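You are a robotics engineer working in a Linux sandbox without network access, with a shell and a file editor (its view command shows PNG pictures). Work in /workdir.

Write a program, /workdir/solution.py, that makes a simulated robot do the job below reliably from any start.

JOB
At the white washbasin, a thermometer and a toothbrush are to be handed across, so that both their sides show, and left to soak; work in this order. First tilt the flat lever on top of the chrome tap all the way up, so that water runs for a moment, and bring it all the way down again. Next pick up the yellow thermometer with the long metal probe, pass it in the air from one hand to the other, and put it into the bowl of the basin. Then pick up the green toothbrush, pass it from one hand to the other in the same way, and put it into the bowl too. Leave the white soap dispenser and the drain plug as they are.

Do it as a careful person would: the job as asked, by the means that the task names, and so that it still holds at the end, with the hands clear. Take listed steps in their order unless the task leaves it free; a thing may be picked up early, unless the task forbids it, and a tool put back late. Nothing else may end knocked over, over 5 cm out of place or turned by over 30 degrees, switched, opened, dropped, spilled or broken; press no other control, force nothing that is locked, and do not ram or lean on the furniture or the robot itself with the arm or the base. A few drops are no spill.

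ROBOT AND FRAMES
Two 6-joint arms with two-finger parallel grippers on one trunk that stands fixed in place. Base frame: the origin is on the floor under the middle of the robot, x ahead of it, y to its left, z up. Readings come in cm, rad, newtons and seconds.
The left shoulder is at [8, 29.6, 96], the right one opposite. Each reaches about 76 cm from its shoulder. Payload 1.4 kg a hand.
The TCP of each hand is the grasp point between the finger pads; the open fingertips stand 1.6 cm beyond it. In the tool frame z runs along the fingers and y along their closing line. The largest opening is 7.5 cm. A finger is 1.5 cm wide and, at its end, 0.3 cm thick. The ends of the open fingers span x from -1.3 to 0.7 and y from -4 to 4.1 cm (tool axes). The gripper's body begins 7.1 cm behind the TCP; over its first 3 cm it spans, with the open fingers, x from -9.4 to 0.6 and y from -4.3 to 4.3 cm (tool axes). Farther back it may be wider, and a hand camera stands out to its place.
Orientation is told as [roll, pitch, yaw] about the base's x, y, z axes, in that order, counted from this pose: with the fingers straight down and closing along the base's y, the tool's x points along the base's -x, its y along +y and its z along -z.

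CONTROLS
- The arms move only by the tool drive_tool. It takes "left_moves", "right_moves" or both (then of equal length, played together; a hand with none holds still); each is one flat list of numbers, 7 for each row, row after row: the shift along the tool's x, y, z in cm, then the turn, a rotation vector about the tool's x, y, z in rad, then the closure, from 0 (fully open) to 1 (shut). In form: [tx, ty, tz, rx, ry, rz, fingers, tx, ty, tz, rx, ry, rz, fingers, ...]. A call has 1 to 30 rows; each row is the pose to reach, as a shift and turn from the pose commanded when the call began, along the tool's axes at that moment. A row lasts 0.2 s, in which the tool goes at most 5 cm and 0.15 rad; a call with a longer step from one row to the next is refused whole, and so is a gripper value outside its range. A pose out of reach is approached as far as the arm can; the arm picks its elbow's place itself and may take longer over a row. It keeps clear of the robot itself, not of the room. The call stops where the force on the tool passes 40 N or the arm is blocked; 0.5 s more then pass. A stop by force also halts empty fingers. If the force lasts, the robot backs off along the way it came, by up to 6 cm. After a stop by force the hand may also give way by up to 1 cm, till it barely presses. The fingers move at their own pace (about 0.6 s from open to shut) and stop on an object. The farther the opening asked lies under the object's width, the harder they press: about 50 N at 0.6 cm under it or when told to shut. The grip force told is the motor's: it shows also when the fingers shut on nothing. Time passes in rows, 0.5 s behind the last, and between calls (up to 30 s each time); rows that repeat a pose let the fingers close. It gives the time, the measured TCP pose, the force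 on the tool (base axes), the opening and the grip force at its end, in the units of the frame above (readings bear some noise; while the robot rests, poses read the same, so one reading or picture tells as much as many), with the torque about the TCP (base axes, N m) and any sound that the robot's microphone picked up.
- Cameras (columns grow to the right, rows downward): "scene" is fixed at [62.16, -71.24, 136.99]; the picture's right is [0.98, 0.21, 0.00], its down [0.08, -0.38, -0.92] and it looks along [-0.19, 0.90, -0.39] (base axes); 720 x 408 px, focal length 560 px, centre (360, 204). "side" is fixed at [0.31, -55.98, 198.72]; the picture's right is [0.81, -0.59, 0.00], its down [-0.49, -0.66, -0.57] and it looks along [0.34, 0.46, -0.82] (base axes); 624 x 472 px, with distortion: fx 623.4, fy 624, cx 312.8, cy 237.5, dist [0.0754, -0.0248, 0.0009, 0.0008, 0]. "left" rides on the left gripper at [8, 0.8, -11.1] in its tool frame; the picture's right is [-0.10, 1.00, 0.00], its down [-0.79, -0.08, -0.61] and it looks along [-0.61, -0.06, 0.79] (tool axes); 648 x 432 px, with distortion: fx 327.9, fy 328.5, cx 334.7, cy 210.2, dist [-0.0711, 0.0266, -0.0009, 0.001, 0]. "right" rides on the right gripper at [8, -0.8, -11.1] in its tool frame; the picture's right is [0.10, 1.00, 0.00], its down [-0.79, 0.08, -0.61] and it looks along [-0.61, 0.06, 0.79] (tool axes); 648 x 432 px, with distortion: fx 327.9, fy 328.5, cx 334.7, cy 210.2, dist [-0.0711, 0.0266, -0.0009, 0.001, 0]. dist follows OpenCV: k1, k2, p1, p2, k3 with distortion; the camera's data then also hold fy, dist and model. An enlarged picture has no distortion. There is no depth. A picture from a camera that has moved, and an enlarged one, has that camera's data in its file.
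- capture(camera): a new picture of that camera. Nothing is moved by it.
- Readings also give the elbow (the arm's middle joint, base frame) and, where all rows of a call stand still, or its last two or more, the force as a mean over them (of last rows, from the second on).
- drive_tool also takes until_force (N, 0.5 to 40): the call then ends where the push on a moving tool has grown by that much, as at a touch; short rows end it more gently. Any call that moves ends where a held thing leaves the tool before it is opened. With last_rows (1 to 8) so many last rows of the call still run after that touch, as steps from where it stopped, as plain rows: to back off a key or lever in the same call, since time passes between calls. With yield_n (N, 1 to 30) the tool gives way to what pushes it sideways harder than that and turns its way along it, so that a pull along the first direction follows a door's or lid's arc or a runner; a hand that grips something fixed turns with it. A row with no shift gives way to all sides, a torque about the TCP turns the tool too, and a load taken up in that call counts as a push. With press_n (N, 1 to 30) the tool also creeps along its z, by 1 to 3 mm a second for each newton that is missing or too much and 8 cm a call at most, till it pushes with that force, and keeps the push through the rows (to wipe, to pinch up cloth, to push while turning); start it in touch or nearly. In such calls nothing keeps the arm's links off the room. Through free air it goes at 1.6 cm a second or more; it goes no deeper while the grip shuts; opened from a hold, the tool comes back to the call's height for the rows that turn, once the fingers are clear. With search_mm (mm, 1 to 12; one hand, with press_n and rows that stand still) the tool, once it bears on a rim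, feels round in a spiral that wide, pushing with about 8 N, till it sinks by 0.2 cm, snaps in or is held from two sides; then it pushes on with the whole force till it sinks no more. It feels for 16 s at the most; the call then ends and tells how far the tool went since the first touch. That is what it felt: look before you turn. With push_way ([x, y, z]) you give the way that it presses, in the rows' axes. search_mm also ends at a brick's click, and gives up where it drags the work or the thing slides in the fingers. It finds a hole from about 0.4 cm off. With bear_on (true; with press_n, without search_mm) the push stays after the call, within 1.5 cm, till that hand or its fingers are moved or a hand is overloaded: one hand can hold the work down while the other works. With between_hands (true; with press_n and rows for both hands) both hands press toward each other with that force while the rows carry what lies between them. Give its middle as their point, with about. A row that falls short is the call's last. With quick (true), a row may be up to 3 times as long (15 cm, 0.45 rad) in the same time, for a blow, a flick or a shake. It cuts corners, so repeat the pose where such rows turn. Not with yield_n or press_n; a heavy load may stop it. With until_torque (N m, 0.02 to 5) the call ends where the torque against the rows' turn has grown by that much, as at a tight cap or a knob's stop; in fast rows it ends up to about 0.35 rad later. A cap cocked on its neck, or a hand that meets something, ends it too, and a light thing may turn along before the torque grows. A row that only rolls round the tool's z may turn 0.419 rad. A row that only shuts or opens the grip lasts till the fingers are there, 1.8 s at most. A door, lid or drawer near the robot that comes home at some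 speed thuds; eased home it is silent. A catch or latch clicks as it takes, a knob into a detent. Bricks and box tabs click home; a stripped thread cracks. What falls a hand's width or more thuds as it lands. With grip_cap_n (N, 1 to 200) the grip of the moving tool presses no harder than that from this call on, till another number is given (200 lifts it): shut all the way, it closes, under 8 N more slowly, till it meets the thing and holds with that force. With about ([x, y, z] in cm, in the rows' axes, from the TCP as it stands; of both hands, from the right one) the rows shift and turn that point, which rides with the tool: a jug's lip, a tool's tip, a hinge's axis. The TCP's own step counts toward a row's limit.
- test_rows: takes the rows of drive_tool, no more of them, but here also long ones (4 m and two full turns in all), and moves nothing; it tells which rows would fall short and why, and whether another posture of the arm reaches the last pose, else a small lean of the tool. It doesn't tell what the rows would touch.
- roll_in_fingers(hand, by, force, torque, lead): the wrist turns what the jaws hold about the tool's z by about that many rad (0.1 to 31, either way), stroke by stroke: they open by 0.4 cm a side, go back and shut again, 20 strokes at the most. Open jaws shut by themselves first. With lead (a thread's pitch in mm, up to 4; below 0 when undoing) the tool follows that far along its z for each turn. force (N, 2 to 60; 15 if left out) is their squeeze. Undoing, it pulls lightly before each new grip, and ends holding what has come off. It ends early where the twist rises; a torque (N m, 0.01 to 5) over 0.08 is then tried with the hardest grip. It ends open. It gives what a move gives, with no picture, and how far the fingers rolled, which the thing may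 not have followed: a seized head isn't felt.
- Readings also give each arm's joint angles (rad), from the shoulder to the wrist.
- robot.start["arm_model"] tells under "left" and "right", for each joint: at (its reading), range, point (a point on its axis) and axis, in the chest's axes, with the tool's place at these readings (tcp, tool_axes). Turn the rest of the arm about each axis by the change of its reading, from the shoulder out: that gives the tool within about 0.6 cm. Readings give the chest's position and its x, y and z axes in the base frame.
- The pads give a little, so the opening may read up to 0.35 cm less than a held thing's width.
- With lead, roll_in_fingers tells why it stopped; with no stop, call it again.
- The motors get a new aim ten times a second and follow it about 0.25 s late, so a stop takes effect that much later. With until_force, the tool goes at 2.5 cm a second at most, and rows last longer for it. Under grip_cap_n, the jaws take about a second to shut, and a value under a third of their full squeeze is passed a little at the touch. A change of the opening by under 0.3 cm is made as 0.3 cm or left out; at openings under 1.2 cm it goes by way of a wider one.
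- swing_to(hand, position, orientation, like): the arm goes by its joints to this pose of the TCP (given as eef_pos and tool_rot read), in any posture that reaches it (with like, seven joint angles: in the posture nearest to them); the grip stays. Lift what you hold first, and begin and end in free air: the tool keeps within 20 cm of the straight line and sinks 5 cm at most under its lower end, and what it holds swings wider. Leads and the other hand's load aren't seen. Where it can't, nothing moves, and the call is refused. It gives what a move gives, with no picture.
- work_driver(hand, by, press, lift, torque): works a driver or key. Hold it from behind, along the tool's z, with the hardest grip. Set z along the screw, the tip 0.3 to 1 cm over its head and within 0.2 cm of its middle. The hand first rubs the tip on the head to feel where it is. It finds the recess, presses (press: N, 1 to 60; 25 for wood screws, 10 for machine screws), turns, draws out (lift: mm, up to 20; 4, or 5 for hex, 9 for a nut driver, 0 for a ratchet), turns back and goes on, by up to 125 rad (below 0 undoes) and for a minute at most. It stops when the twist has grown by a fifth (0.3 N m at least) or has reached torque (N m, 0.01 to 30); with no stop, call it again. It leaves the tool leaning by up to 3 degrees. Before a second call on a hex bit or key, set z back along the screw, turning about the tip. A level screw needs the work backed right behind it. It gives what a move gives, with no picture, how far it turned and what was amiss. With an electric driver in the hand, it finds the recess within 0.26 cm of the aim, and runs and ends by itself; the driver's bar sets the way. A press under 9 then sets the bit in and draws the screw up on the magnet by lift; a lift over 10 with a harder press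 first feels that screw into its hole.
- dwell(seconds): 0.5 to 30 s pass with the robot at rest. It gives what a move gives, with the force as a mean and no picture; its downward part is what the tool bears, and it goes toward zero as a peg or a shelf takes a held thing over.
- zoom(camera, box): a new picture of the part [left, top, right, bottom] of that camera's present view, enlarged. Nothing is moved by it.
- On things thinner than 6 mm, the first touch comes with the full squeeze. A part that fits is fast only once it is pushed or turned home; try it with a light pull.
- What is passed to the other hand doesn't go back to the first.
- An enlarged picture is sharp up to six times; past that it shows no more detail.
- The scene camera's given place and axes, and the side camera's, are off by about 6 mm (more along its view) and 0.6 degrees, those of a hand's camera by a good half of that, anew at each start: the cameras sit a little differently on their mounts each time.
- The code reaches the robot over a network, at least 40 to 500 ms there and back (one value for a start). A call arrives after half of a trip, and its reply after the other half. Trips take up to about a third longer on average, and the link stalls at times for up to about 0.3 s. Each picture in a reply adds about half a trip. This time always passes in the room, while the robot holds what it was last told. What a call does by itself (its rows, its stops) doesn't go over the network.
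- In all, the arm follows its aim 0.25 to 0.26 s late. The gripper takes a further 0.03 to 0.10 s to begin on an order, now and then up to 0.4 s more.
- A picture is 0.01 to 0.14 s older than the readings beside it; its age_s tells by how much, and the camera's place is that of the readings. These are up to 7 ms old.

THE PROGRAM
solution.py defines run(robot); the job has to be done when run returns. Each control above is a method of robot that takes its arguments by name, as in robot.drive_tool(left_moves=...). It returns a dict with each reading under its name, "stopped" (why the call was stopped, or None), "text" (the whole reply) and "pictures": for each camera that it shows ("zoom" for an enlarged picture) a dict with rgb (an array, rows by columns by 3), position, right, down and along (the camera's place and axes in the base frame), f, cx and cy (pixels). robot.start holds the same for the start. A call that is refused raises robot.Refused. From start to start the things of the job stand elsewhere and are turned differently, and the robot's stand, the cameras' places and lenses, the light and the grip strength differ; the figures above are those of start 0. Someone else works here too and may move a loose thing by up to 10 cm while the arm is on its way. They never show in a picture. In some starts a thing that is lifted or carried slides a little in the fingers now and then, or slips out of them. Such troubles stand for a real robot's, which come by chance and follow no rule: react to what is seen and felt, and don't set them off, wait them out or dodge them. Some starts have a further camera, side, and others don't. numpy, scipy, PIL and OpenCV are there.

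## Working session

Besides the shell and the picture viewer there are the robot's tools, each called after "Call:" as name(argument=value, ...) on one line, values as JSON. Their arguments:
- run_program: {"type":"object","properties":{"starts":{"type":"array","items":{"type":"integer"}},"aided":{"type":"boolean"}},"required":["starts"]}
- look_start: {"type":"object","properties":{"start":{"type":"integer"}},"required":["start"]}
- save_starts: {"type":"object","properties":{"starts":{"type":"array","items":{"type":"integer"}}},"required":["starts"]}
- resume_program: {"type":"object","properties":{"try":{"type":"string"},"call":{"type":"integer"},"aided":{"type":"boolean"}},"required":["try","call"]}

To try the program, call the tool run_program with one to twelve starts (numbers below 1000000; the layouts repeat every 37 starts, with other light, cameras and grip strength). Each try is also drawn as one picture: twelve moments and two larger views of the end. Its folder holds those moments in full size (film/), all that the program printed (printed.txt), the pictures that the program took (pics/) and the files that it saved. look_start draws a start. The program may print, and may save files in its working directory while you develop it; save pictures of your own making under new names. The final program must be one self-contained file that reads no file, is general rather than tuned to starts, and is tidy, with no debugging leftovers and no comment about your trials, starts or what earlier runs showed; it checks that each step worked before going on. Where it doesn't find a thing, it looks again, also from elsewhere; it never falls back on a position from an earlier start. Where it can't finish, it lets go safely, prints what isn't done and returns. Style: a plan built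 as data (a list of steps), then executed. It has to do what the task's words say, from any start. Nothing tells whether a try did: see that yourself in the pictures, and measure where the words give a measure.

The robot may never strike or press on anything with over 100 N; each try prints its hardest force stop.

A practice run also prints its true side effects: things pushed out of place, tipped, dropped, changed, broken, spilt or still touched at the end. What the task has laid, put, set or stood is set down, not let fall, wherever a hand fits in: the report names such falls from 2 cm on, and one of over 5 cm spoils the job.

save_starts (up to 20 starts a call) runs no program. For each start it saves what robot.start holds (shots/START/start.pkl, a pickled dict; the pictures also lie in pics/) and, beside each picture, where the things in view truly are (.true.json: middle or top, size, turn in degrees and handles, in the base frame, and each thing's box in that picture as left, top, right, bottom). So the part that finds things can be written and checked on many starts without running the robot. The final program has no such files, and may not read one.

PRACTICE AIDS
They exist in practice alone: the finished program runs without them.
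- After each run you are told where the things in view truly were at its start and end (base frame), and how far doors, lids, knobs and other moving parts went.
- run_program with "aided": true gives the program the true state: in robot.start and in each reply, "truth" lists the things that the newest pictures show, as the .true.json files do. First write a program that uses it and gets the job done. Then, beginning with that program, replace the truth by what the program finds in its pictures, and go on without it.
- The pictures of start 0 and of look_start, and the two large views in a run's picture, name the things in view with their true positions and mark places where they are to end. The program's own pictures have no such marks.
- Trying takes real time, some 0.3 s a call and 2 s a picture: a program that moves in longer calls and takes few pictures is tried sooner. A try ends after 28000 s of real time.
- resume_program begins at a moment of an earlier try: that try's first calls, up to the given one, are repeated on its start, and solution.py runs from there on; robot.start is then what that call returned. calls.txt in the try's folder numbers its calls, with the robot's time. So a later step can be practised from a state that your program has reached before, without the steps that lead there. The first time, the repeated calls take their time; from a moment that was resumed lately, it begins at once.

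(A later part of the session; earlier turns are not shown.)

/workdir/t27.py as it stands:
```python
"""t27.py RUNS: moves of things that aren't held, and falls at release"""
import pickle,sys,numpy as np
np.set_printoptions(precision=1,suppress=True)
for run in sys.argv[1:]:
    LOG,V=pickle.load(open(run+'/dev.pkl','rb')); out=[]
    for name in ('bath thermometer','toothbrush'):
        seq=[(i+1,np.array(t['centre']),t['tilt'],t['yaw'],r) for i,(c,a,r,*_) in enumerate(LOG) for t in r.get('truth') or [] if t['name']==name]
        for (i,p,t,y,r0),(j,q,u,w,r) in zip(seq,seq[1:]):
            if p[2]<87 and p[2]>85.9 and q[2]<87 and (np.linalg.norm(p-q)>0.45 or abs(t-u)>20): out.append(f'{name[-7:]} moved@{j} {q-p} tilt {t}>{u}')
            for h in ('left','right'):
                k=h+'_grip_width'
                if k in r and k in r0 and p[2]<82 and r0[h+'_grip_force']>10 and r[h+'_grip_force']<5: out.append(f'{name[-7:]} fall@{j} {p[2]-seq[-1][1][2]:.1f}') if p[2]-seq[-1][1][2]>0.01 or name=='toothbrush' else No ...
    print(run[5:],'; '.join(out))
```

Call:
run_program(starts=[56,64,16,61,93,101,98,50,51,52], aided=true)

```text
start 56: the program ran to its end; ended at 297 s after 107 calls; force stops 0; side effects: none; picture: runs/012_start56/film.png
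truly, at the start (base frame, cm): basin tap lever middle [68.9, -1.8, 100.6], turned to -0.0 degrees (shut 0.0, open 28.0); bath thermometer middle [63.9, 9.7, 86.3], turned -46.0 degrees; washbasin middle [58.8, -12.4, 79.8], turned 45.0 degrees; toothbrush middle [58.6, 7.2, 86.6], turned 136.0 degrees; bath thermometer button middle [58.3, 15.4, 87.2], slid to -0.0 (shut 0.0, open 0.3); toilet roll middle [42.4, 24.7, 67.7], turned 45.0 degrees; flush plate small button middle [35.3, 40.1, 103.8], slid to -0.0 (shut 0.0, open 0.3); washstand upper drawer middle [50.3, -20.8, 67.9], slid to 0.0 (shut 0.0, open 26.0); pop-up plug middle [59.0, -14.5, 77.7], slid to 0.0 (shut 0.0, open 1.4); flush plate large button middle [28.5, 47.0, 103.8], slid to -0.0 (shut 0.0, open 0.3); basin tap collar middle [70.1, -0.6, 98.9], turned to -0.0 degrees (shut -45.0, open 45.0)
truly, at the end (base frame, cm): basin tap lever middle [68.9, -1.8, 100.6], turned to -0.0 degrees (shut 0.0, open 28.0); bath thermometer middle [52.7, -18.2, 76.8], turned -45.0 degrees; washbasin middle [58.8, -12.4, 79.8], turned 45.0 degrees; toothbrush middle [51.2, -19.6, 76.9], turned 135.0 degrees; flush plate small button middle [35.3, 40.1, 103.8], slid to -0.0 (shut 0.0, open 0.3); toilet roll middle [42.4, 24.7, 67.7], turned 45.0 degrees; flush plate large button middle [28.5, 47.0, 103.8], slid to -0.0 (shut 0.0, open 0.3); bath thermometer button middle [46.9, -12.6, 76.3], slid to -0.0 (shut 0.0, open 0.3); pop-up plug middle [59.0, -14.5, 77.7], slid to 0.0 (shut 0.0, open 1.4); basin tap collar middle [70.1, -0.6, 98.9], turned to -0.0 degrees (shut -45.0, open 45.0); washstand upper drawer middle [50.3, -20.8, 67.9], slid to 0.0 (shut 0.0, open 26.0); white hand soap dispenser pump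 middle [88.1, -15.3, 102.7], slid to -0.0 (shut 0.0, open 1.4); hand soap dispenser middle [87.3, -14.9, 92.9], turned 45.0 degrees
truly, parts that move: basin tap lever turns from 0 (shut) to 28 (open) degrees: -0 at the start, -0 to 28 on the way, -0 at the end; bath thermometer button slides from 0 (shut) to 3 (open) mm: -0 at the start, -0 to -0 on the way, -0 at the end; flush plate small button slides from 0 (shut) to 3 (open) mm: -0 at the start, -0 to -0 on the way, -0 at the end; washstand upper drawer slides from 0 (shut) to 260 (open) mm: 0 at the start, 0 to 0 on the way, 0 at the end; pop-up plug slides from 0 (shut) to 14 (open) mm: 0 at the start, 0 to 0 on the way, 0 at the end; flush plate large button slides from 0 (shut) to 3 (open) mm: -0 at the start, -0 to -0 on the way, -0 at the end; basin tap collar turns from -45 (shut) to 45 (open) degrees: -0 at the start, -0 to -0 on the way, -0 at the end; white hand soap dispenser pump slides from 0 (shut) to 14 (open) mm: -0 at the start, -0 to -0 on the way, -0 at the end

start 64: the program ran to its end; ended at 699 s after 262 calls; force stops 0; side effects: toothbrush green was dragged, not carried; picture: runs/012_start64/film.png
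truly, at the start (base frame, cm): basin tap lever middle [68.9, -1.8, 100.6], turned to -0.0 degrees (shut 0.0, open 28.0); bath thermometer middle [59.6, 13.7, 86.3], turned -49.0 degrees; washbasin middle [58.8, -12.4, 79.8], turned 45.0 degrees; toothbrush middle [58.7, 5.3, 86.6], turned 143.0 degrees; bath thermometer button middle [54.4, 19.8, 87.2], slid to -0.0 (shut 0.0, open 0.3); toilet roll middle [42.4, 24.7, 67.7], turned 45.0 degrees; flush plate small button middle [35.3, 40.1, 103.8], slid to -0.0 (shut 0.0, open 0.3); washstand upper drawer middle [50.3, -20.8, 67.9], slid to 0.0 (shut 0.0, open 26.0); pop-up plug middle [59.0, -14.5, 77.7], slid to 0.0 (shut 0.0, open 1.4); flush plate large button middle [28.5, 47.0, 103.8], slid to -0.0 (shut 0.0, open 0.3); basin tap collar middle [70.1, -0.6, 98.9], turned to -0.0 degrees (shut -45.0, open 45.0)
truly, at the end (base frame, cm): basin tap lever middle [68.9, -1.8, 100.6], turned to 0.0 degrees (shut 0.0, open 28.0); bath thermometer middle [55.2, -18.9, 76.7], turned -29.0 degrees; washbasin middle [58.8, -12.4, 79.8], turned 45.0 degrees; toothbrush middle [54.0, -12.0, 76.4], turned 164.0 degrees; flush plate small button middle [35.3, 40.1, 103.8], slid to -0.0 (shut 0.0, open 0.3); toilet roll middle [42.4, 24.7, 67.7], turned 45.0 degrees; bath thermometer button middle [48.2, -14.9, 76.2], slid to -0.0 (shut 0.0, open 0.3); flush plate large button middle [28.5, 47.0, 103.8], slid to -0.0 (shut 0.0, open 0.3); pop-up plug middle [59.0, -14.5, 77.7], slid to 0.0 (shut 0.0, open 1.4); basin tap collar middle [70.1, -0.6, 98.9], turned to -0.0 degrees (shut -45.0, open 45.0); washstand upper drawer middle [50.3, -20.8, 67.9], slid to 0.0 (shut 0.0, open 26.0); white hand soap dispenser pump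 middle [90.7, -18.3, 102.7], slid to -0.0 (shut 0.0, open 1.4)
truly, parts that move: basin tap lever turns from 0 (shut) to 28 (open) degrees: -0 at the start, -0 to 28 on the way, 0 at the end; bath thermometer button slides from 0 (shut) to 3 (open) mm: -0 at the start, -0 to -0 on the way, -0 at the end; flush plate small button slides from 0 (shut) to 3 (open) mm: -0 at the start, -0 to -0 on the way, -0 at the end; washstand upper drawer slides from 0 (shut) to 260 (open) mm: 0 at the start, 0 to 0 on the way, 0 at the end; pop-up plug slides from 0 (shut) to 14 (open) mm: 0 at the start, 0 to 0 on the way, 0 at the end; flush plate large button slides from 0 (shut) to 3 (open) mm: -0 at the start, -0 to -0 on the way, -0 at the end; basin tap collar turns from -45 (shut) to 45 (open) degrees: -0 at the start, -0.1 to -0 on the way, -0 at the end; white hand soap dispenser pump slides from 0 (shut) to 14 (open) mm: -0 at the start, -0 to -0 on the way, -0 at the end
Not done: handing the toothbrush across into the bowl, taking the hands away (the toothbrush couldn't be picked up).

start 16: the program ran to its end; ended at 228 s after 97 calls; force stops 0; side effects: none; picture: runs/012_start16/film.png
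truly, at the start (base frame, cm): basin tap lever middle [68.9, -1.8, 100.6], turned to -0.0 degrees (shut 0.0, open 28.0); bath thermometer middle [63.3, 10.4, 86.3], turned 124.0 degrees; washbasin middle [58.8, -12.4, 79.8], turned 45.0 degrees; toothbrush middle [55.7, 10.8, 86.6], turned 135.0 degrees; toilet roll middle [42.4, 24.7, 67.7], turned 45.0 degrees; flush plate small button middle [35.3, 40.1, 103.8], slid to -0.0 (shut 0.0, open 0.3); washstand upper drawer middle [50.3, -20.8, 67.9], slid to 0.0 (shut 0.0, open 26.0); pop-up plug middle [59.0, -14.5, 77.7], slid to 0.0 (shut 0.0, open 1.4); flush plate large button middle [28.5, 47.0, 103.8], slid to -0.0 (shut 0.0, open 0.3); bath thermometer button middle [67.8, 3.8, 87.3], slid to -0.0 (shut 0.0, open 0.3); basin tap collar middle [70.1, -0.6, 98.9], turned to -0.0 degrees (shut -45.0, open 45.0)
truly, at the end (base frame, cm): basin tap lever middle [68.9, -1.8, 100.6], turned to 0.0 degrees (shut 0.0, open 28.0); bath thermometer middle [51.5, -15.8, 76.8], turned 121.0 degrees; washbasin middle [58.8, -12.4, 79.8], turned 45.0 degrees; toothbrush middle [49.8, -18.0, 76.9], turned 126.0 degrees; flush plate small button middle [35.3, 40.1, 103.8], slid to -0.0 (shut 0.0, open 0.3); toilet roll middle [42.4, 24.7, 67.7], turned 45.0 degrees; bath thermometer button middle [55.6, -22.7, 76.3], slid to -0.0 (shut 0.0, open 0.3); flush plate large button middle [28.5, 47.0, 103.8], slid to -0.0 (shut 0.0, open 0.3); pop-up plug middle [59.0, -14.5, 77.7], slid to 0.0 (shut 0.0, open 1.4); basin tap collar middle [70.1, -0.6, 98.9], turned to 0.3 degrees (shut -45.0, open 45.0); washstand upper drawer middle [50.3, -20.8, 67.9], slid to 0.0 (shut 0.0, open 26.0); white hand soap dispenser pump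 middle [89.9, -17.3, 102.7], slid to -0.0 (shut 0.0, open 1.4)
truly, parts that move: basin tap lever turns from 0 (shut) to 28 (open) degrees: -0 at the start, -0 to 28 on the way, 0 at the end; flush plate small button slides from 0 (shut) to 3 (open) mm: -0 at the start, -0 to -0 on the way, -0 at the end; washstand upper drawer slides from 0 (shut) to 260 (open) mm: 0 at the start, 0 to 0 on the way, 0 at the end; pop-up plug slides from 0 (shut) to 14 (open) mm: 0 at the start, 0 to 0 on the way, 0 at the end; flush plate large button slides from 0 (shut) to 3 (open) mm: -0 at the start, -0 to -0 on the way, -0 at the end; bath thermometer button slides from 0 (shut) to 3 (open) mm: -0 at the start, -0 to -0 on the way, -0 at the end; basin tap collar turns from -45 (shut) to 45 (open) degrees: -0 at the start, -0 to 0.3 on the way, 0.3 at the end; white hand soap dispenser pump slides from 0 (shut) to 14 (open) mm: -0 at the start, -0 to -0 on the way, -0 at the end

start 61: the program ran to its end; ended at 247 s after 102 calls; force stops 0; side effects: none; picture: runs/012_start61/film.png
truly, at the start (base frame, cm): basin tap lever middle [65.4, 1.8, 100.6], turned to -0.0 degrees (shut 0.0, open 28.0); bath thermometer middle [54.7, 17.4, 86.3], turned 152.0 degrees; washbasin middle [55.2, -8.9, 79.8], turned 45.0 degrees; toothbrush middle [51.2, 11.7, 86.6], turned 135.0 degrees; toilet roll middle [38.9, 28.3, 67.7], turned 45.0 degrees; bath thermometer button middle [61.8, 13.6, 87.2], slid to -0.0 (shut 0.0, open 0.3); washstand upper drawer middle [46.8, -17.2, 67.9], slid to 0.0 (shut 0.0, open 26.0); flush plate small button middle [31.8, 43.7, 103.8], slid to -0.0 (shut 0.0, open 0.3); pop-up plug middle [55.5, -11.0, 77.7],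 slid to 0.0 (shut 0.0, open 1.4); flush plate large button middle [24.9, 50.5, 103.8], slid to -0.0 (shut 0.0, open 0.3); basin tap collar middle [66.6, 3.0, 98.9], turned to -0.0 degrees (shut -45.0, open 45.0)
truly, at the end (base frame, cm): basin tap lever middle [65.4, 1.8, 100.6], turned to -0.0 degrees (shut 0.0, open 28.0); bath thermometer middle [48.5, -14.5, 76.8], turned 136.0 degrees; washbasin middle [55.2, -8.9, 79.8], turned 45.0 degrees; toothbrush middle [46.3, -3.5, 77.5], turned -150.0 degrees; flush plate small button middle [31.8, 43.7, 103.8], slid to -0.0 (shut 0.0, open 0.3); toilet roll middle [38.9, 28.3, 67.7], turned 45.0 degrees; flush plate large button middle [24.9, 50.5, 103.8], slid to -0.0 (shut 0.0, open 0.3); bath thermometer button middle [54.3, -20.2, 76.2], slid to -0.0 (shut 0.0, open 0.3); pop-up plug middle [55.5, -11.0, 77.7], slid to 0.0 (shut 0.0, open 1.4); basin tap collar middle [66.6, 3.0, 98.9], turned to 0.1 degrees (shut -45.0, open 45.0); washstand upper drawer middle [46.8, -17.2, 67.9], slid to 0.0 (shut 0.0, open 26.0); white hand soap dispenser pump middle [84.3, -11.6, 102.7], slid to -0.0 (shut 0.0, open 1.4); hand soap dispenser middle [83.5, -11.1, 92.9], turned 45.0 degrees
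truly, parts that move: basin tap lever turns from 0 (shut) to 28 (open) degrees: -0 at the start, -0 to 28 on the way, -0 at the end; bath thermometer button slides from 0 (shut) to 3 (open) mm: -0 at the start, -0 to -0 on the way, -0 at the end; washstand upper drawer slides from 0 (shut) to 260 (open) mm: 0 at the start, 0 to 0 on the way, 0 at the end; flush plate small button slides from 0 (shut) to 3 (open) mm: -0 at the start, -0 to -0 on the way, -0 at the end; pop-up plug slides from 0 (shut) to 14 (open) mm: 0 at the start, 0 to 0 on the way, 0 at the end; flush plate large button slides from 0 (shut) to 3 (open) mm: -0 at the start, -0 to -0 on the way, -0 at the end; basin tap collar turns from -45 (shut) to 45 (open) degrees: -0 at the start, -0 to 0.1 on the way, 0.1 at the end; white hand soap dispenser pump slides from 0 (shut) to 14 (open) mm: -0 at the start, -0 to -0 on the way, -0 at the end

start 93: the program ran to its end; ended at 243 s after 97 calls; force stops 0; side effects: none; picture: runs/012_start93/film.png
truly, at the start (base frame, cm): basin tap lever middle [68.9, -1.8, 100.6], turned to -0.0 degrees (shut 0.0, open 28.0); bath thermometer middle [63.9, 9.7, 86.3], turned -46.0 degrees; washbasin middle [58.8, -12.4, 79.8], turned 45.0 degrees; toothbrush middle [58.6, 7.2, 86.6], turned 136.0 degrees; bath thermometer button middle [58.3, 15.4, 87.2], slid to -0.0 (shut 0.0, open 0.3); toilet roll middle [42.4, 24.7, 67.7], turned 45.0 degrees; flush plate small button middle [35.3, 40.1, 103.8], slid to -0.0 (shut 0.0, open 0.3); washstand upper drawer middle [50.3, -20.8, 67.9], slid to 0.0 (shut 0.0, open 26.0); pop-up plug middle [59.0, -14.5, 77.7], slid to 0.0 (shut 0.0, open 1.4); flush plate large button middle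 [28.5, 47.0, 103.8], slid to -0.0 (shut 0.0, open 0.3); basin tap collar middle [70.1, -0.6, 98.9], turned to -0.0 degrees (shut -45.0, open 45.0)
truly, at the end (base frame, cm): basin tap lever middle [68.9, -1.8, 100.6], turned to 0.0 degrees (shut 0.0, open 28.0); bath thermometer middle [52.4, -15.9, 76.7], turned -46.0 degrees; washbasin middle [58.8, -12.4, 79.8], turned 45.0 degrees; toothbrush middle [50.9, -19.9, 76.8], turned 136.0 degrees; flush plate small button middle [35.3, 40.1, 103.8], slid to -0.0 (shut 0.0, open 0.3); toilet roll middle [42.4, 24.7, 67.7], turned 45.0 degrees; flush plate large button middle [28.5, 47.0, 103.8], slid to -0.0 (shut 0.0, open 0.3); pop-up plug middle [59.0, -14.5, 77.7], slid to 0.0 (shut 0.0, open 1.4); bath thermometer button middle [46.8, -10.2, 76.3], slid to -0.0 (shut 0.0, open 0.3); basin tap collar middle [70.1, -0.6, 98.9], turned to 0.1 degrees (shut -45.0, open 45.0); washstand upper drawer middle [50.3, -20.8, 67.9], slid to 0.0 (shut 0.0, open 26.0); white hand soap dispenser pump middle [88.1, -15.3, 102.7], slid to -0.0 (shut 0.0, open 1.4); hand soap dispenser middle [87.3, -14.9, 92.9], turned 45.0 degrees
truly, parts that move: basin tap lever turns from 0 (shut) to 28 (open) degrees: -0 at the start, -0 to 28 on the way, 0 at the end; bath thermometer button slides from 0 (shut) to 3 (open) mm: -0 at the start, -0 to -0 on the way, -0 at the end; flush plate small button slides from 0 (shut) to 3 (open) mm: -0 at the start, -0 to -0 on the way, -0 at the end; washstand upper drawer slides from 0 (shut) to 260 (open) mm: 0 at the start, 0 to 0 on the way, 0 at the end; pop-up plug slides from 0 (shut) to 14 (open) mm: 0 at the start, 0 to 0 on the way, 0 at the end; flush plate large button slides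 from 0 (shut) to 3 (open) mm: -0 at the start, -0 to -0 on the way, -0 at the end; basin tap collar turns from -45 (shut) to 45 (open) degrees: -0 at the start, -0 to 0.1 on the way, 0.1 at the end; white hand soap dispenser pump slides from 0 (shut) to 14 (open) mm: -0 at the start, -0 to -0 on the way, -0 at the end

start 101: the program ran to its end; ended at 244 s after 103 calls; force stops 0; side effects: none; picture: runs/012_start101/film.png
truly, at the start (base frame, cm): basin tap lever middle [68.9, -1.8, 100.6], turned to -0.0 degrees (shut 0.0, open 28.0); bath thermometer middle [59.6, 13.7, 86.3], turned -49.0 degrees; washbasin middle [58.8, -12.4, 79.8], turned 45.0 degrees; toothbrush middle [58.7, 5.3, 86.6], turned 143.0 degrees; bath thermometer button middle [54.4, 19.8, 87.2], slid to -0.0 (shut 0.0, open 0.3); toilet roll middle [42.4, 24.7, 67.7], turned 45.0 degrees; flush plate small button middle [35.3, 40.1, 103.8], slid to -0.0 (shut 0.0, open 0.3); washstand upper drawer middle [50.3, -20.8, 67.9], slid to 0.0 (shut 0.0, open 26.0); pop-up plug middle [59.0, -14.5, 77.7], slid to 0.0 (shut 0.0, open 1.4); flush plate large button middle [28.5, 47.0, 103.8], slid to -0.0 (shut 0.0, open 0.3); basin tap collar middle [70.1, -0.6, 98.9], turned to -0.0 degrees (shut -45.0, open 45.0)
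truly, at the end (base frame, cm): basin tap lever middle [68.9, -1.8, 100.6], turned to -0.0 degrees (shut 0.0, open 28.0); bath thermometer middle [53.3, -17.8, 76.7], turned -44.0 degrees; washbasin middle [58.8, -12.4, 79.8], turned 45.0 degrees; toothbrush middle [51.7, -19.9, 76.7], turned 135.0 degrees; flush plate small button middle [35.3, 40.1, 103.8], slid to -0.0 (shut 0.0, open 0.3); toilet roll middle [42.4, 24.7, 67.7], turned 45.0 degrees; bath thermometer button middle [47.5, -12.2, 76.2], slid to -0.0 (shut 0.0, open 0.3); flush plate large button middle [28.5, 47.0, 103.8], slid to -0.0 (shut 0.0, open 0.3); pop-up plug middle [59.0, -14.5, 77.7], slid to 0.0 (shut 0.0, open 1.4); basin tap collar middle [70.1, -0.6, 98.9], turned to 0.5 degrees (shut -45.0, open 45.0); washstand upper drawer middle [50.3, -20.8, 67.9], slid to 0.0 (shut 0.0, open 26.0); white hand soap dispenser pump middle [90.7, -18.3, 102.7], slid to -0.0 (shut 0.0, open 1.4)
truly, parts that move: basin tap lever turns from 0 (shut) to 28 (open) degrees: -0 at the start, -0 to 28 on the way, -0 at the end; bath thermometer button slides from 0 (shut) to 3 (open) mm: -0 at the start, -0 to 0.1 on the way, -0 at the end; flush plate small button slides from 0 (shut) to 3 (open) mm: -0 at the start, -0 to -0 on the way, -0 at the end; washstand upper drawer slides from 0 (shut) to 260 (open) mm: 0 at the start, 0 to 0 on the way, 0 at the end; pop-up plug slides from 0 (shut) to 14 (open) mm: 0 at the start, 0 to 0 on the way, 0 at the end; flush plate large button slides from 0 (shut) to 3 (open) mm: -0 at the start, -0 to -0 on the way, -0 at the end; basin tap collar turns from -45 (shut) to 45 (open) degrees: -0 at the start, -0 to 0.5 on the way, 0.5 at the end; white hand soap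 dispenser pump slides from 0 (shut) to 14 (open) mm: -0 at the start, -0 to -0 on the way, -0 at the end

start 98: the program ran to its end; ended at 240 s after 98 calls; force stops 0; side effects: none; picture: runs/012_start98/film.png
truly, at the start (base frame, cm): basin tap lever middle [65.4, 1.8, 100.6], turned to -0.0 degrees (shut 0.0, open 28.0); bath thermometer middle [54.7, 17.4, 86.3], turned 152.0 degrees; washbasin middle [55.2, -8.9, 79.8], turned 45.0 degrees; toothbrush middle [51.2, 11.7, 86.6], turned 135.0 degrees; toilet roll middle [38.9, 28.3, 67.7], turned 45.0 degrees; bath thermometer button middle [61.8, 13.6, 87.2], slid to -0.0 (shut 0.0, open 0.3); washstand upper drawer middle [46.8, -17.2, 67.9], slid to 0.0 (shut 0.0, open 26.0); pop-up plug middle [55.5, -11.0, 77.7], slid to 0.0 (shut 0.0, open 1.4); flush plate small button middle [31.8, 43.7, 103.8], slid to -0.0 (shut 0.0, open 0.3); flush plate large button middle [24.9, 50.5, 103.8], slid to -0.0 (shut 0.0, open 0.3); basin tap collar middle [66.6, 3.0, 98.9], turned to -0.0 degrees (shut -45.0, open 45.0)
truly, at the end (base frame, cm): basin tap lever middle [65.4, 1.8, 100.6], turned to 0.0 degrees (shut 0.0, open 28.0); bath thermometer middle [48.4, -14.2, 76.8], turned 135.0 degrees; washbasin middle [55.2, -8.9, 79.8], turned 45.0 degrees; toothbrush middle [46.3, -3.4, 77.5], turned -150.0 degrees; flush plate small button middle [31.8, 43.7, 103.8], slid to -0.0 (shut 0.0, open 0.3); toilet roll middle [38.9, 28.3, 67.7], turned 45.0 degrees; bath thermometer button middle [54.1, -20.0, 76.2], slid to -0.0 (shut 0.0, open 0.3); flush plate large button middle [24.9, 50.5, 103.8], slid to -0.0 (shut 0.0, open 0.3); pop-up plug middle [55.5, -11.0, 77.6],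 slid to 0.0 (shut 0.0, open 1.4); basin tap collar middle [66.6, 3.0, 98.9], turned to -0.0 degrees (shut -45.0, open 45.0); washstand upper drawer middle [46.8, -17.2, 67.9], slid to 0.0 (shut 0.0, open 26.0); white hand soap dispenser pump middle [84.3, -11.6, 102.7], slid to -0.0 (shut 0.0, open 1.4); hand soap dispenser middle [83.5, -11.1, 92.9], turned 45.0 degrees
truly, parts that move: basin tap lever turns from 0 (shut) to 28 (open) degrees: -0 at the start, -0 to 28 on the way, 0 at the end; bath thermometer button slides from 0 (shut) to 3 (open) mm: -0 at the start, -0 to -0 on the way, -0 at the end; washstand upper drawer slides from 0 (shut) to 260 (open) mm: 0 at the start, 0 to 0 on the way, 0 at the end; pop-up plug slides from 0 (shut) to 14 (open) mm: 0 at the start, 0 to 0 on the way, 0 at the end; flush plate small button slides from 0 (shut) to 3 (open) mm: -0 at the start, -0 to -0 on the way, -0 at the end; flush plate large button slides from 0 (shut) to 3 (open) mm: -0 at the start, -0 to -0 on the way, -0 at the end; basin tap collar turns from -45 (shut) to 45 (open) degrees: -0 at the start, -0 to -0 on the way, -0 at the end; white hand soap dispenser pump slides from 0 (shut) to 14 (open) mm: -0 at the start, -0 to -0 on the way, -0 at the end

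start 50: the program ran to its end; ended at 263 s after 99 calls; force stops 0; side effects: none; picture: runs/012_start50/film.png
truly, at the start (base frame, cm): basin tap lever middle [65.4, 1.8, 100.6], turned to -0.0 degrees (shut 0.0, open 28.0); bath thermometer middle [56.0, 14.6, 86.3], turned 135.0 degrees; washbasin middle [55.2, -8.9, 79.8], turned 45.0 degrees; toothbrush middle [52.6, 10.3, 86.6], turned 135.0 degrees; toilet roll middle [38.9, 28.3, 67.7], turned 45.0 degrees; washstand upper drawer middle [46.8, -17.2, 67.9], slid to 0.0 (shut 0.0, open 26.0); bath thermometer button middle [61.7, 9.0, 87.3], slid to -0.0 (shut 0.0, open 0.3); flush plate small button middle [31.8, 43.7, 103.8], slid to -0.0 (shut 0.0, open 0.3); pop-up plug middle [55.5, -11.0, 77.7], slid to 0.0 (shut 0.0, open 1.4); flush plate large button middle [24.9, 50.5, 103.8], slid to -0.0 (shut 0.0, open 0.3); basin tap collar middle [66.6, 3.0, 98.9], turned to -0.0 degrees (shut -45.0, open 45.0)
truly, at the end (base frame, cm): basin tap lever middle [65.4, 1.8, 100.6], turned to 0.0 degrees (shut 0.0, open 28.0); bath thermometer middle [48.7, -14.9, 76.8], turned 135.0 degrees; washbasin middle [55.2, -8.9, 79.8], turned 45.0 degrees; toothbrush middle [46.3, -3.5, 77.3], turned -166.0 degrees; flush plate small button middle [31.8, 43.7, 103.8], slid to -0.0 (shut 0.0, open 0.3); toilet roll middle [38.9, 28.3, 67.7], turned 45.0 degrees; flush plate large button middle [24.9, 50.5, 103.8], slid to -0.0 (shut 0.0, open 0.3); bath thermometer button middle [54.3, -20.7, 76.3], slid to -0.0 (shut 0.0, open 0.3); pop-up plug middle [55.5, -11.0, 77.7], slid to 0.0 (shut 0.0, open 1.4); basin tap collar middle [66.6, 3.0, 98.9], turned to 0.2 degrees (shut -45.0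, open 45.0); washstand upper drawer middle [46.8, -17.2, 67.9], slid to 0.0 (shut 0.0, open 26.0); white hand soap dispenser pump middle [85.7, -13.1, 102.7], slid to -0.0 (shut 0.0, open 1.4)
truly, parts that move: basin tap lever turns from 0 (shut) to 28 (open) degrees: -0 at the start, -0 to 28 on the way, 0 at the end; washstand upper drawer slides from 0 (shut) to 260 (open) mm: 0 at the start, 0 to 0 on the way, 0 at the end; bath thermometer button slides from 0 (shut) to 3 (open) mm: -0 at the start, -0 to -0 on the way, -0 at the end; flush plate small button slides from 0 (shut) to 3 (open) mm: -0 at the start, -0 to -0 on the way, -0 at the end; pop-up plug slides from 0 (shut) to 14 (open) mm: 0 at the start, 0 to 0 on the way, 0 at the end; flush plate large button slides from 0 (shut) to 3 (open) mm: -0 at the start, -0 to -0 on the way, -0 at the end; basin tap collar turns from -45 (shut) to 45 (open) degrees: -0 at the start, -0 to 0.2 on the way, 0.2 at the end; white hand soap dispenser pump slides from 0 (shut) to 14 (open) mm: -0 at the start, -0 to -0 on the way, -0 at the end

start 51: the program ran to its end; ended at 270 s after 109 calls; force stops 0; side effects: none; picture: runs/012_start51/film.png
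truly, at the start (base frame, cm): basin tap lever middle [65.4, 1.8, 100.6], turned to -0.0 degrees (shut 0.0, open 28.0); bath thermometer middle [55.5, 18.0, 86.3], turned 130.0 degrees; washbasin middle [55.2, -8.9, 79.8], turned 45.0 degrees; toothbrush middle [54.1, 8.9, 86.6], turned 135.0 degrees; toilet roll middle [38.9, 28.3, 67.7], turned 45.0 degrees; bath thermometer button middle [60.7, 11.8, 87.3], slid to -0.0 (shut 0.0, open 0.3); washstand upper drawer middle [46.8, -17.2, 67.9], slid to 0.0 (shut 0.0, open 26.0); flush plate small button middle [31.8, 43.7, 103.8], slid to -0.0 (shut 0.0, open 0.3); pop-up plug middle [55.5, -11.0, 77.7], slid to 0.0 (shut 0.0, open 1.4); flush plate large button middle [24.9, 50.5, 103.8], slid to -0.0 (shut 0.0, open 0.3); basin tap collar middle [66.6, 3.0, 98.9], turned to -0.0 degrees (shut -45.0, open 45.0)
truly, at the end (base frame, cm): basin tap lever middle [65.4, 1.8, 100.6], turned to 0.0 degrees (shut 0.0, open 28.0); bath thermometer middle [49.0, -14.9, 76.8], turned 136.0 degrees; washbasin middle [55.2, -8.9, 79.8], turned 45.0 degrees; toothbrush middle [43.3, -10.5, 77.3], turned -52.0 degrees; flush plate small button middle [31.8, 43.7, 103.8], slid to -0.0 (shut 0.0, open 0.3); toilet roll middle [38.9, 28.3, 67.7], turned 45.0 degrees; flush plate large button middle [24.9, 50.5, 103.8], slid to -0.0 (shut 0.0, open 0.3); bath thermometer button middle [54.7, -20.7, 76.3], slid to -0.0 (shut 0.0, open 0.3); pop-up plug middle [55.5, -11.0, 77.7], slid to 0.0 (shut 0.0, open 1.4); basin tap collar middle [66.6, 3.0, 98.9], turned to 0.0 degrees (shut -45.0, open 45.0); washstand upper drawer middle [46.8, -17.2, 67.9], slid to 0.0 (shut 0.0, open 26.0); white hand soap dispenser pump middle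 [87.3, -14.9, 102.7], slid to -0.0 (shut 0.0, open 1.4)
truly, parts that move: basin tap lever turns from 0 (shut) to 28 (open) degrees: -0 at the start, -0 to 28 on the way, 0 at the end; bath thermometer button slides from 0 (shut) to 3 (open) mm: -0 at the start, -0 to -0 on the way, -0 at the end; washstand upper drawer slides from 0 (shut) to 260 (open) mm: 0 at the start, 0 to 0 on the way, 0 at the end; flush plate small button slides from 0 (shut) to 3 (open) mm: -0 at the start, -0 to -0 on the way, -0 at the end; pop-up plug slides from 0 (shut) to 14 (open) mm: 0 at the start, 0 to 0 on the way, 0 at the end; flush plate large button slides from 0 (shut) to 3 (open) mm: -0 at the start, -0 to -0 on the way, -0 at the end; basin tap collar turns from -45 (shut) to 45 (open) degrees: -0 at the start, -0 to -0 on the way, 0 at the end; white hand soap dispenser pump slides from 0 (shut) to 14 (open) mm: -0 at the start, -0 to -0 on the way, -0 at the end

start 52: the program ran to its end; ended at 309 s after 117 calls; force stops 0; side effects: none; picture: runs/012_start52/film.png
truly, at the start (base frame, cm): basin tap lever middle [65.4, 1.8, 100.6], turned to -0.0 degrees (shut 0.0, open 28.0); bath thermometer middle [56.8, 16.2, 86.3], turned -35.0 degrees; washbasin middle [55.2, -8.9, 79.8], turned 45.0 degrees; toothbrush middle [51.2, 14.1, 86.6], turned 135.0 degrees; bath thermometer button middle [50.3, 20.9, 87.3], slid to -0.0 (shut 0.0, open 0.3); toilet roll middle [38.9, 28.3, 67.7], turned 45.0 degrees; washstand upper drawer middle [46.8, -17.2, 67.9], slid to 0.0 (shut 0.0, open 26.0); pop-up plug middle [55.5, -11.0, 77.7], slid to 0.0 (shut 0.0, open 1.4); flush plate small button middle [31.8, 43.7, 103.8], slid to -0.0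 (shut 0.0, open 0.3); flush plate large button middle [24.9, 50.5, 103.8], slid to -0.0 (shut 0.0, open 0.3); basin tap collar middle [66.6, 3.0, 98.9], turned to -0.0 degrees (shut -45.0, open 45.0)
truly, at the end (base frame, cm): basin tap lever middle [65.4, 1.8, 100.6], turned to -0.0 degrees (shut 0.0, open 28.0); bath thermometer middle [56.2, -21.2, 77.7], turned -46.0 degrees; washbasin middle [55.2, -8.9, 79.8], turned 45.0 degrees; toothbrush middle [46.6, -8.2, 76.7], turned -79.0 degrees; flush plate small button middle [31.8, 43.7, 103.8], slid to -0.0 (shut 0.0, open 0.3); toilet roll middle [38.9, 28.3, 67.7], turned 45.0 degrees; bath thermometer button middle [50.7, -15.5, 76.1], slid to -0.0 (shut 0.0, open 0.3); flush plate large button middle [24.9, 50.5, 103.8], slid to -0.0 (shut 0.0, open 0.3); pop-up plug middle [55.5, -11.0, 77.7], slid to 0.0 (shut 0.0, open 1.4); basin tap collar middle [66.6, 3.0, 98.9], turned to 0.2 degrees (shut -45.0, open 45.0); washstand upper drawer middle [46.8, -17.2, 67.9], slid to 0.0 (shut 0.0, open 26.0); white hand soap dispenser pump middle [84.4, -11.6, 102.7], slid to -0.0 (shut 0.0, open 1.4); hand soap dispenser middle [83.6, -11.2, 92.9], turned 45.0 degrees
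truly, parts that move: basin tap lever turns from 0 (shut) to 28 (open) degrees: -0 at the start, -0 to 28 on the way, -0 at the end; bath thermometer button slides from 0 (shut) to 3 (open) mm: -0 at the start, -0 to -0 on the way, -0 at the end; washstand upper drawer slides from 0 (shut) to 260 (open) mm: 0 at the start, 0 to 0 on the way, 0 at the end; pop-up plug slides from 0 (shut) to 14 (open) mm: 0 at the start, 0 to 0.1 on the way, 0 at the end; flush plate small button slides from 0 (shut) to 3 (open) mm: -0 at the start, -0 to -0 on the way, -0 at the end; flush plate large button slides from 0 (shut) to 3 (open) mm: -0 at the start, -0 to -0 on the way, -0 at the end; basin tap collar turns from -45 (shut) to 45 (open) degrees: -0 at the start, -0 to 0.2 on the way, 0.2 at the end; white hand soap dispenser pump slides from 0 (shut) to 14 (open) mm: -0 at the start, -0 to -0 on the way, -0 at the end
```

```bash
cd /workdir; python3 t27.py runs/012_*; for r in runs/012_*; do [ $r = runs/012_start64 ] && continue; echo == $r; grep -E "!|FAIL|RAISE|False|None" $r/dbg.txt | cut -c1-200; done; grep -A45 "STEP pick_up toothbrush" runs/012_start64/dbg.txt | head -60 | cut -c1-190
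```

```text
012_start101 mometer fall@63 0.3; thbrush moved@76 [-0.5 -0.7  0. ] tilt 0>0; thbrush fall@99 0.9
012_start16 mometer fall@57 0.9; thbrush fall@93 1.1
012_start50 mometer fall@61 0.6; thbrush fall@95 0.2
012_start51 mometer fall@63 0.3; thbrush fall@105 0.8
012_start52 mometer fall@77 0.9; thbrush fall@113 1.0
012_start56 mometer moved@32 [0.4 0.2 0.1] tilt 2>2; mometer fall@59 0.5; thbrush fall@103 1.0
012_start61 mometer fall@62 1.3; thbrush fall@98 0.0
012_start64 mometer fall@70 0.5; thbrush moved@36 [ -4.  -13.3  -9.4] tilt 0>114; thbrush fall@38 0.0; thbrush fall@59 0.0; thbrush fall@70 0.0
012_start93 mometer fall@59 0.4; thbrush moved@25 [-3.6  5.1 -0.3] tilt 0>103; thbrush fall@93 0.6
012_start98 mometer fall@58 1.1; thbrush moved@71 [-0.4 -0.4  0. ] tilt 0>0; thbrush fall@94 0.0
== runs/012_start101
== runs/012_start16
== runs/012_start50
  travel FAILED right [-25.7  -2.8  90.8] x[-0.51  0.86  0.07] z[0.86 0.51 0.03] False
== runs/012_start51
  travel FAILED right [-27.    1.6  93.7] x[-0.73  0.69  0.04] z[0.69 0.73 0.04] False
== runs/012_start52
   ! 36 stopped in row 10 (left hand): the held thing left the tool; the commanded pose is now the measured one ['stopped in row 10 (left hand): the held thing left the tool; the commanded pose is now
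  RAISED Setback('the thermometer slipped out of the fingers') 
  close_in left False
  close_in left False
   ! 77 None ['heard: click']
== runs/012_start56
   ! 42 None ['the right forearm leant on something, up to 5 N']
   ! 43 None ['the right forearm leant on something, up to 5 N']
   ! 44 None ['the right forearm leant on something, up to 8 N']
   ! 46 None ['the right forearm leant on something, up to 8 N']
   ! 47 None ['the right forearm leant on something, up to 8 N']
   ! 48 None ['the right forearm leant on something, up to 9 N']
   ! 49 None ['the right forearm leant on something, up to 8 N']
   ! 50 None ['the right forearm leant on something, up to 6 N']
== runs/012_start61
== runs/012_start93
  travel FAILED right [-25.7  -3.7  91.4] x[-0.52  0.85  0.02] z[0.85 0.52 0.04] False
== runs/012_start98
STEP pick_up toothbrush call 72 t 163.1
  grip 74 right 7.5 -> 7.49 0.1 at [-32.96  -0.   105.96] moved [ 0.04 -0.08  0.14] F [ 3.1 -3.1  2.7]
  plan_pick 1.1s ('[3.5 0.  0.7] x[ 0.74 -0.   -0.67] z[-0.67 -0.   -0.74]', np.float64(3.2))
  look 76 left 12 14 at [-20.92   6.74  81.85] step [-0.2  -0.11  0.02] [0.1 0.  0. ]
    spot thermometer [-24.7   1.8  77.2] -74 v3.0 err [ 0.14 -0.66  0.29] yaw -0 tilt 175
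  close_in left False
  look 78 right 12346 46 at [-33.27   0.17 106.  ] step [ 0.06  0.04 -0.22] [-0.6 -0.5 -0. ]
  grip 80 left 7.5 -> 7.49 0.1 at [-9.05 35.2  95.94] moved [-0.09  0.08 -0.02] F [ 0.1 -1.8 -0.8]
  look 81 left 0235 41 at [-9.15 35.19 95.85] step [ 0.02 -0.11  0.07] [-0.2 -0.1 -0.3]
    spot toothbrush [-19.7   4.1  76.5] -65 v0.1 err [ 0.96 -1.75 -0.1 ] yaw 176 tilt 88
  plan_pick 6.0s ('[-3.4 -0.1  0.9] x[-0.84  0.06 -0.54] z[ 0.54  0.09 -0.83]', np.float64(3.2))
  look 83 left 2 7 at [-22.87   9.46  82.73] step [-0.   -0.    0.01] [ 0.  0. -0.]
    spot thermometer [-25.    1.8  77. ] -74 v3.2 err [-0.12 -0.67  0.03] yaw 0 tilt 175
  close_in left False
  look 85 right 12346 51 at [-33.04  -0.02 106.17] step [ 0.05 -0.08 -0.08] [ 0. -0. -0.]
  grip 87 left 7.5 -> 7.47 0.1 at [-9.07 35.25 95.87] moved [-0.05  0.09 -0.02] F [ 0.8 -1.1 -1. ]
  look 88 left 0235 43 at [-9.13 35.26 96.  ] step [-0.03 -0.05 -0.13] [-0.  -0.2  0.1]
    spot toothbrush [-20.    4.4  76.4] -61 v0.2 err [ 0.75 -1.42 -0.06] yaw 180 tilt 88
  plan_pick 4.0s ('[-3.2  0.2  1.5] x[-0.93 -0.07 -0.37] z[ 0.37 -0.18 -0.91]', np.float64(2.6))
  look 90 left  0 at [-21.07  10.04  83.26] step [-0.   -0.    0.01] [ 0.  0. -0.]
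    spot thermometer [-25.1   1.7  77.2] -74 v3.7 err [-0.2  -0.84  0.31] yaw -0 tilt 175
  close_in left False
  look 92 right 12346 48 at [-32.71  -0.02 106.05] step [-0.15 -0.01 -0.02] [0.1 0.  0.1]
  grip 94 left 7.5 -> 7.47 0.0 at [-9.08 35.23 95.96] moved [-0.05  0.21 -0.03] F [-0.1 -1.8  0.6]
  look 95 left 0235 42 at [-9.13 35.19 95.92] step [-0.02 -0.05  0.04] [ 0.  0. -0.]
    spot toothbrush [-19.8   4.2  76.5] -64 v0.1 err [ 0.87 -1.6  -0.09] yaw 177 tilt 88
  plan_pick 3.8s ('[-3.4 -0.1  0.8] x[-0.83 -0.13 -0.54] z[ 0.54  0.09 -0.84]', np.float64(3.2))
  look 97 left 2 3 at [-22.69   9.62  82.88] step [0. 0. 0.] [0. 0. 0.]
    spot thermometer [-25.    1.5  77.1] -74 v4.2 err [-0.14 -0.98  0.2 ] yaw -0 tilt 175
    spot toothbrush [-18.1   0.1  76.4] 118 v0.9 err [ 0.06 -0.8   0.12] yaw -1 tilt 88
  close_in left False
  plan_pick 1.0s ('[ 3.5 -0.   0.7] x[ 0.74  0.   -0.67] z[-0.67  0.   -0.74]', np.float64(3.2))
  look 99 left 2 8 at [-21.33   6.82  81.52] step [-0.   -0.    0.01] [ 0.  0. -0.]
    spot thermometer [-25.1   1.6  77.2] -74 v4.6 err [-0.22 -0.85  0.3 ] yaw -0 tilt 175
  close_in left False
  look 101 right 12346 51 at [-32.94   0.09 105.61] step [ 0.02  0.04 -0.02] [-0.1  0.1 -0.1]
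  grip 103 left 7.5 -> 7.5 0.1 at [-9.11 35.12 95.97] moved [-0.04 -0.08  0.06] F [ 0.3 -0.7  1.3]
  look 104 left 0235 41 at [-9.05 35.26 95.9 ] step [0.15 0.06 0.03] [-0.   0.2 -0.1]
    spot toothbrush [-19.6   3.7  76.4] -65 v0.1 err [ 1.03 -2.11 -0.17] yaw 176 tilt 88
  plan_pick 1.4s ('[-3.4 -0.1  0.9] x[-0.84  0.06 -0.54] z[ 0.54  0.09 -0.83]', np.float64(3.2))
  look 106 left 2 2 at [-22.53   9.27  82.77] step [-0. -0.  0.] [ 0.  0. -0.]
    spot thermometer [-25.1   1.8  77.1] -74 v4.7 err [-0.19 -0.66  0.12] yaw -0 tilt 175
    spot toothbrush [-18.1   0.3  76.4] 118 v0.7 err [ 0.02 -0.58  0.05] yaw -1 tilt 88
  close_in left False
  RAISED Setback("the toothbrush couldn't be picked up") 
STEP make_safe call 106 t 261.3
--
STEP pick_up toothbrush call 108 t 267.9
  plan_pick 1.0s ('[3.5 0.  0.9] x[ 0.74  0.   -0.67] z[-0.67 -0.   -0.74]', np.float64(3.2))
  look 110 left 2 8 at [-20.97   7.18  81.94] step [-0. -0.  0.] [ 0.  0. -0.]
    spot thermometer [-24.8   1.9  77.2] -74 v5.3 err [ 0.03 -0.63  0.33] yaw -0 tilt 175
  close_in left False
  look 112 right 12346 53 at [-33.03   0.17 105.74] step [0.04 0.06 0.04] [-0.1  0.1 -0.1]
  grip 114 left 7.5 -> 7.47 0.1 at [-8.99 35.02 95.96] moved [-0.03 -0.01  0.  ] F [-0.7  0.8 -0.3]
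  look 115 left 0235 41 at [-9.03 34.99 96.06] step [-0.06 -0.03 -0.08] [-0.  -0.1  0. ]
    spot toothbrush [-19.9   4.2  76.5] -64 v0.2 err [ 0.83 -1.58 -0.05] yaw 177 tilt 88
  plan_pick 6.4s ('[-3.4 -0.1  0.8] x[-0.84  0.06 -0.54] z[ 0.54  0.09 -0.83]', np.float64(3.2))
  look 117 left 2 5 at [-22.98   9.6   82.81] step [-0. -0.  0.] [ 0.  0. -0.]
    spot thermometer [-25.1   1.7  77.1] -74 v5.4 err [-0.19 -0.77  0.16] yaw 0 tilt 175
    spot toothbrush [-19.5   2.8  76.4] -62 v0.1 err [ 1.26 -3.01  0.03] yaw 179 tilt 88
```

```bash
cd /workdir && ls && wc -l src/*.py && cat build.sh
```

```text
__pycache__
ba.pkl
base.py
build.sh
dev.py
devtail.py
dry.py
e1.py
e2.py
e3.py
fits.pkl
gm.py
grid.py
lib.py
mont.py
o.txt
o1.txt
o2.txt
pics
pv.py
runs
shots
solution.py
src
src_v1
start0
summ.py
t1.py
t10.py
t11.py
t12.py
t13.py
t14.py
t15.py
t16.py
t17.py
t18.py
t19.py
t2.py
t20.py
t21.py
t22.py
t23.py
t24.py
t25.py
t26.py
t27.py
t28.py
t29.py
t3.py
t30.py
t31.py
t4.py
t5.py
t6.py
t7.py
t8.py
t9.py
v
views.pkl
x1.py
x2.py
x3.py
  111 src/a_geom.py
   43 src/b_world.py
   94 src/c_arm.py
  149 src/d_view.py
  137 src/e_locate.py
  317 src/f_hand.py
  156 src/g_things.py
  109 src/h_tap.py
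  162 src/i_pick.py
  162 src/j_pass.py
   57 src/k_run.py
 1497 total
#!/bin/sh
# build.sh [extra files]: the program, with development tails if given
cd /workdir; cat src/[a-y]_*.py "$@" > solution.py; python3 -m py_compile solution.py
```

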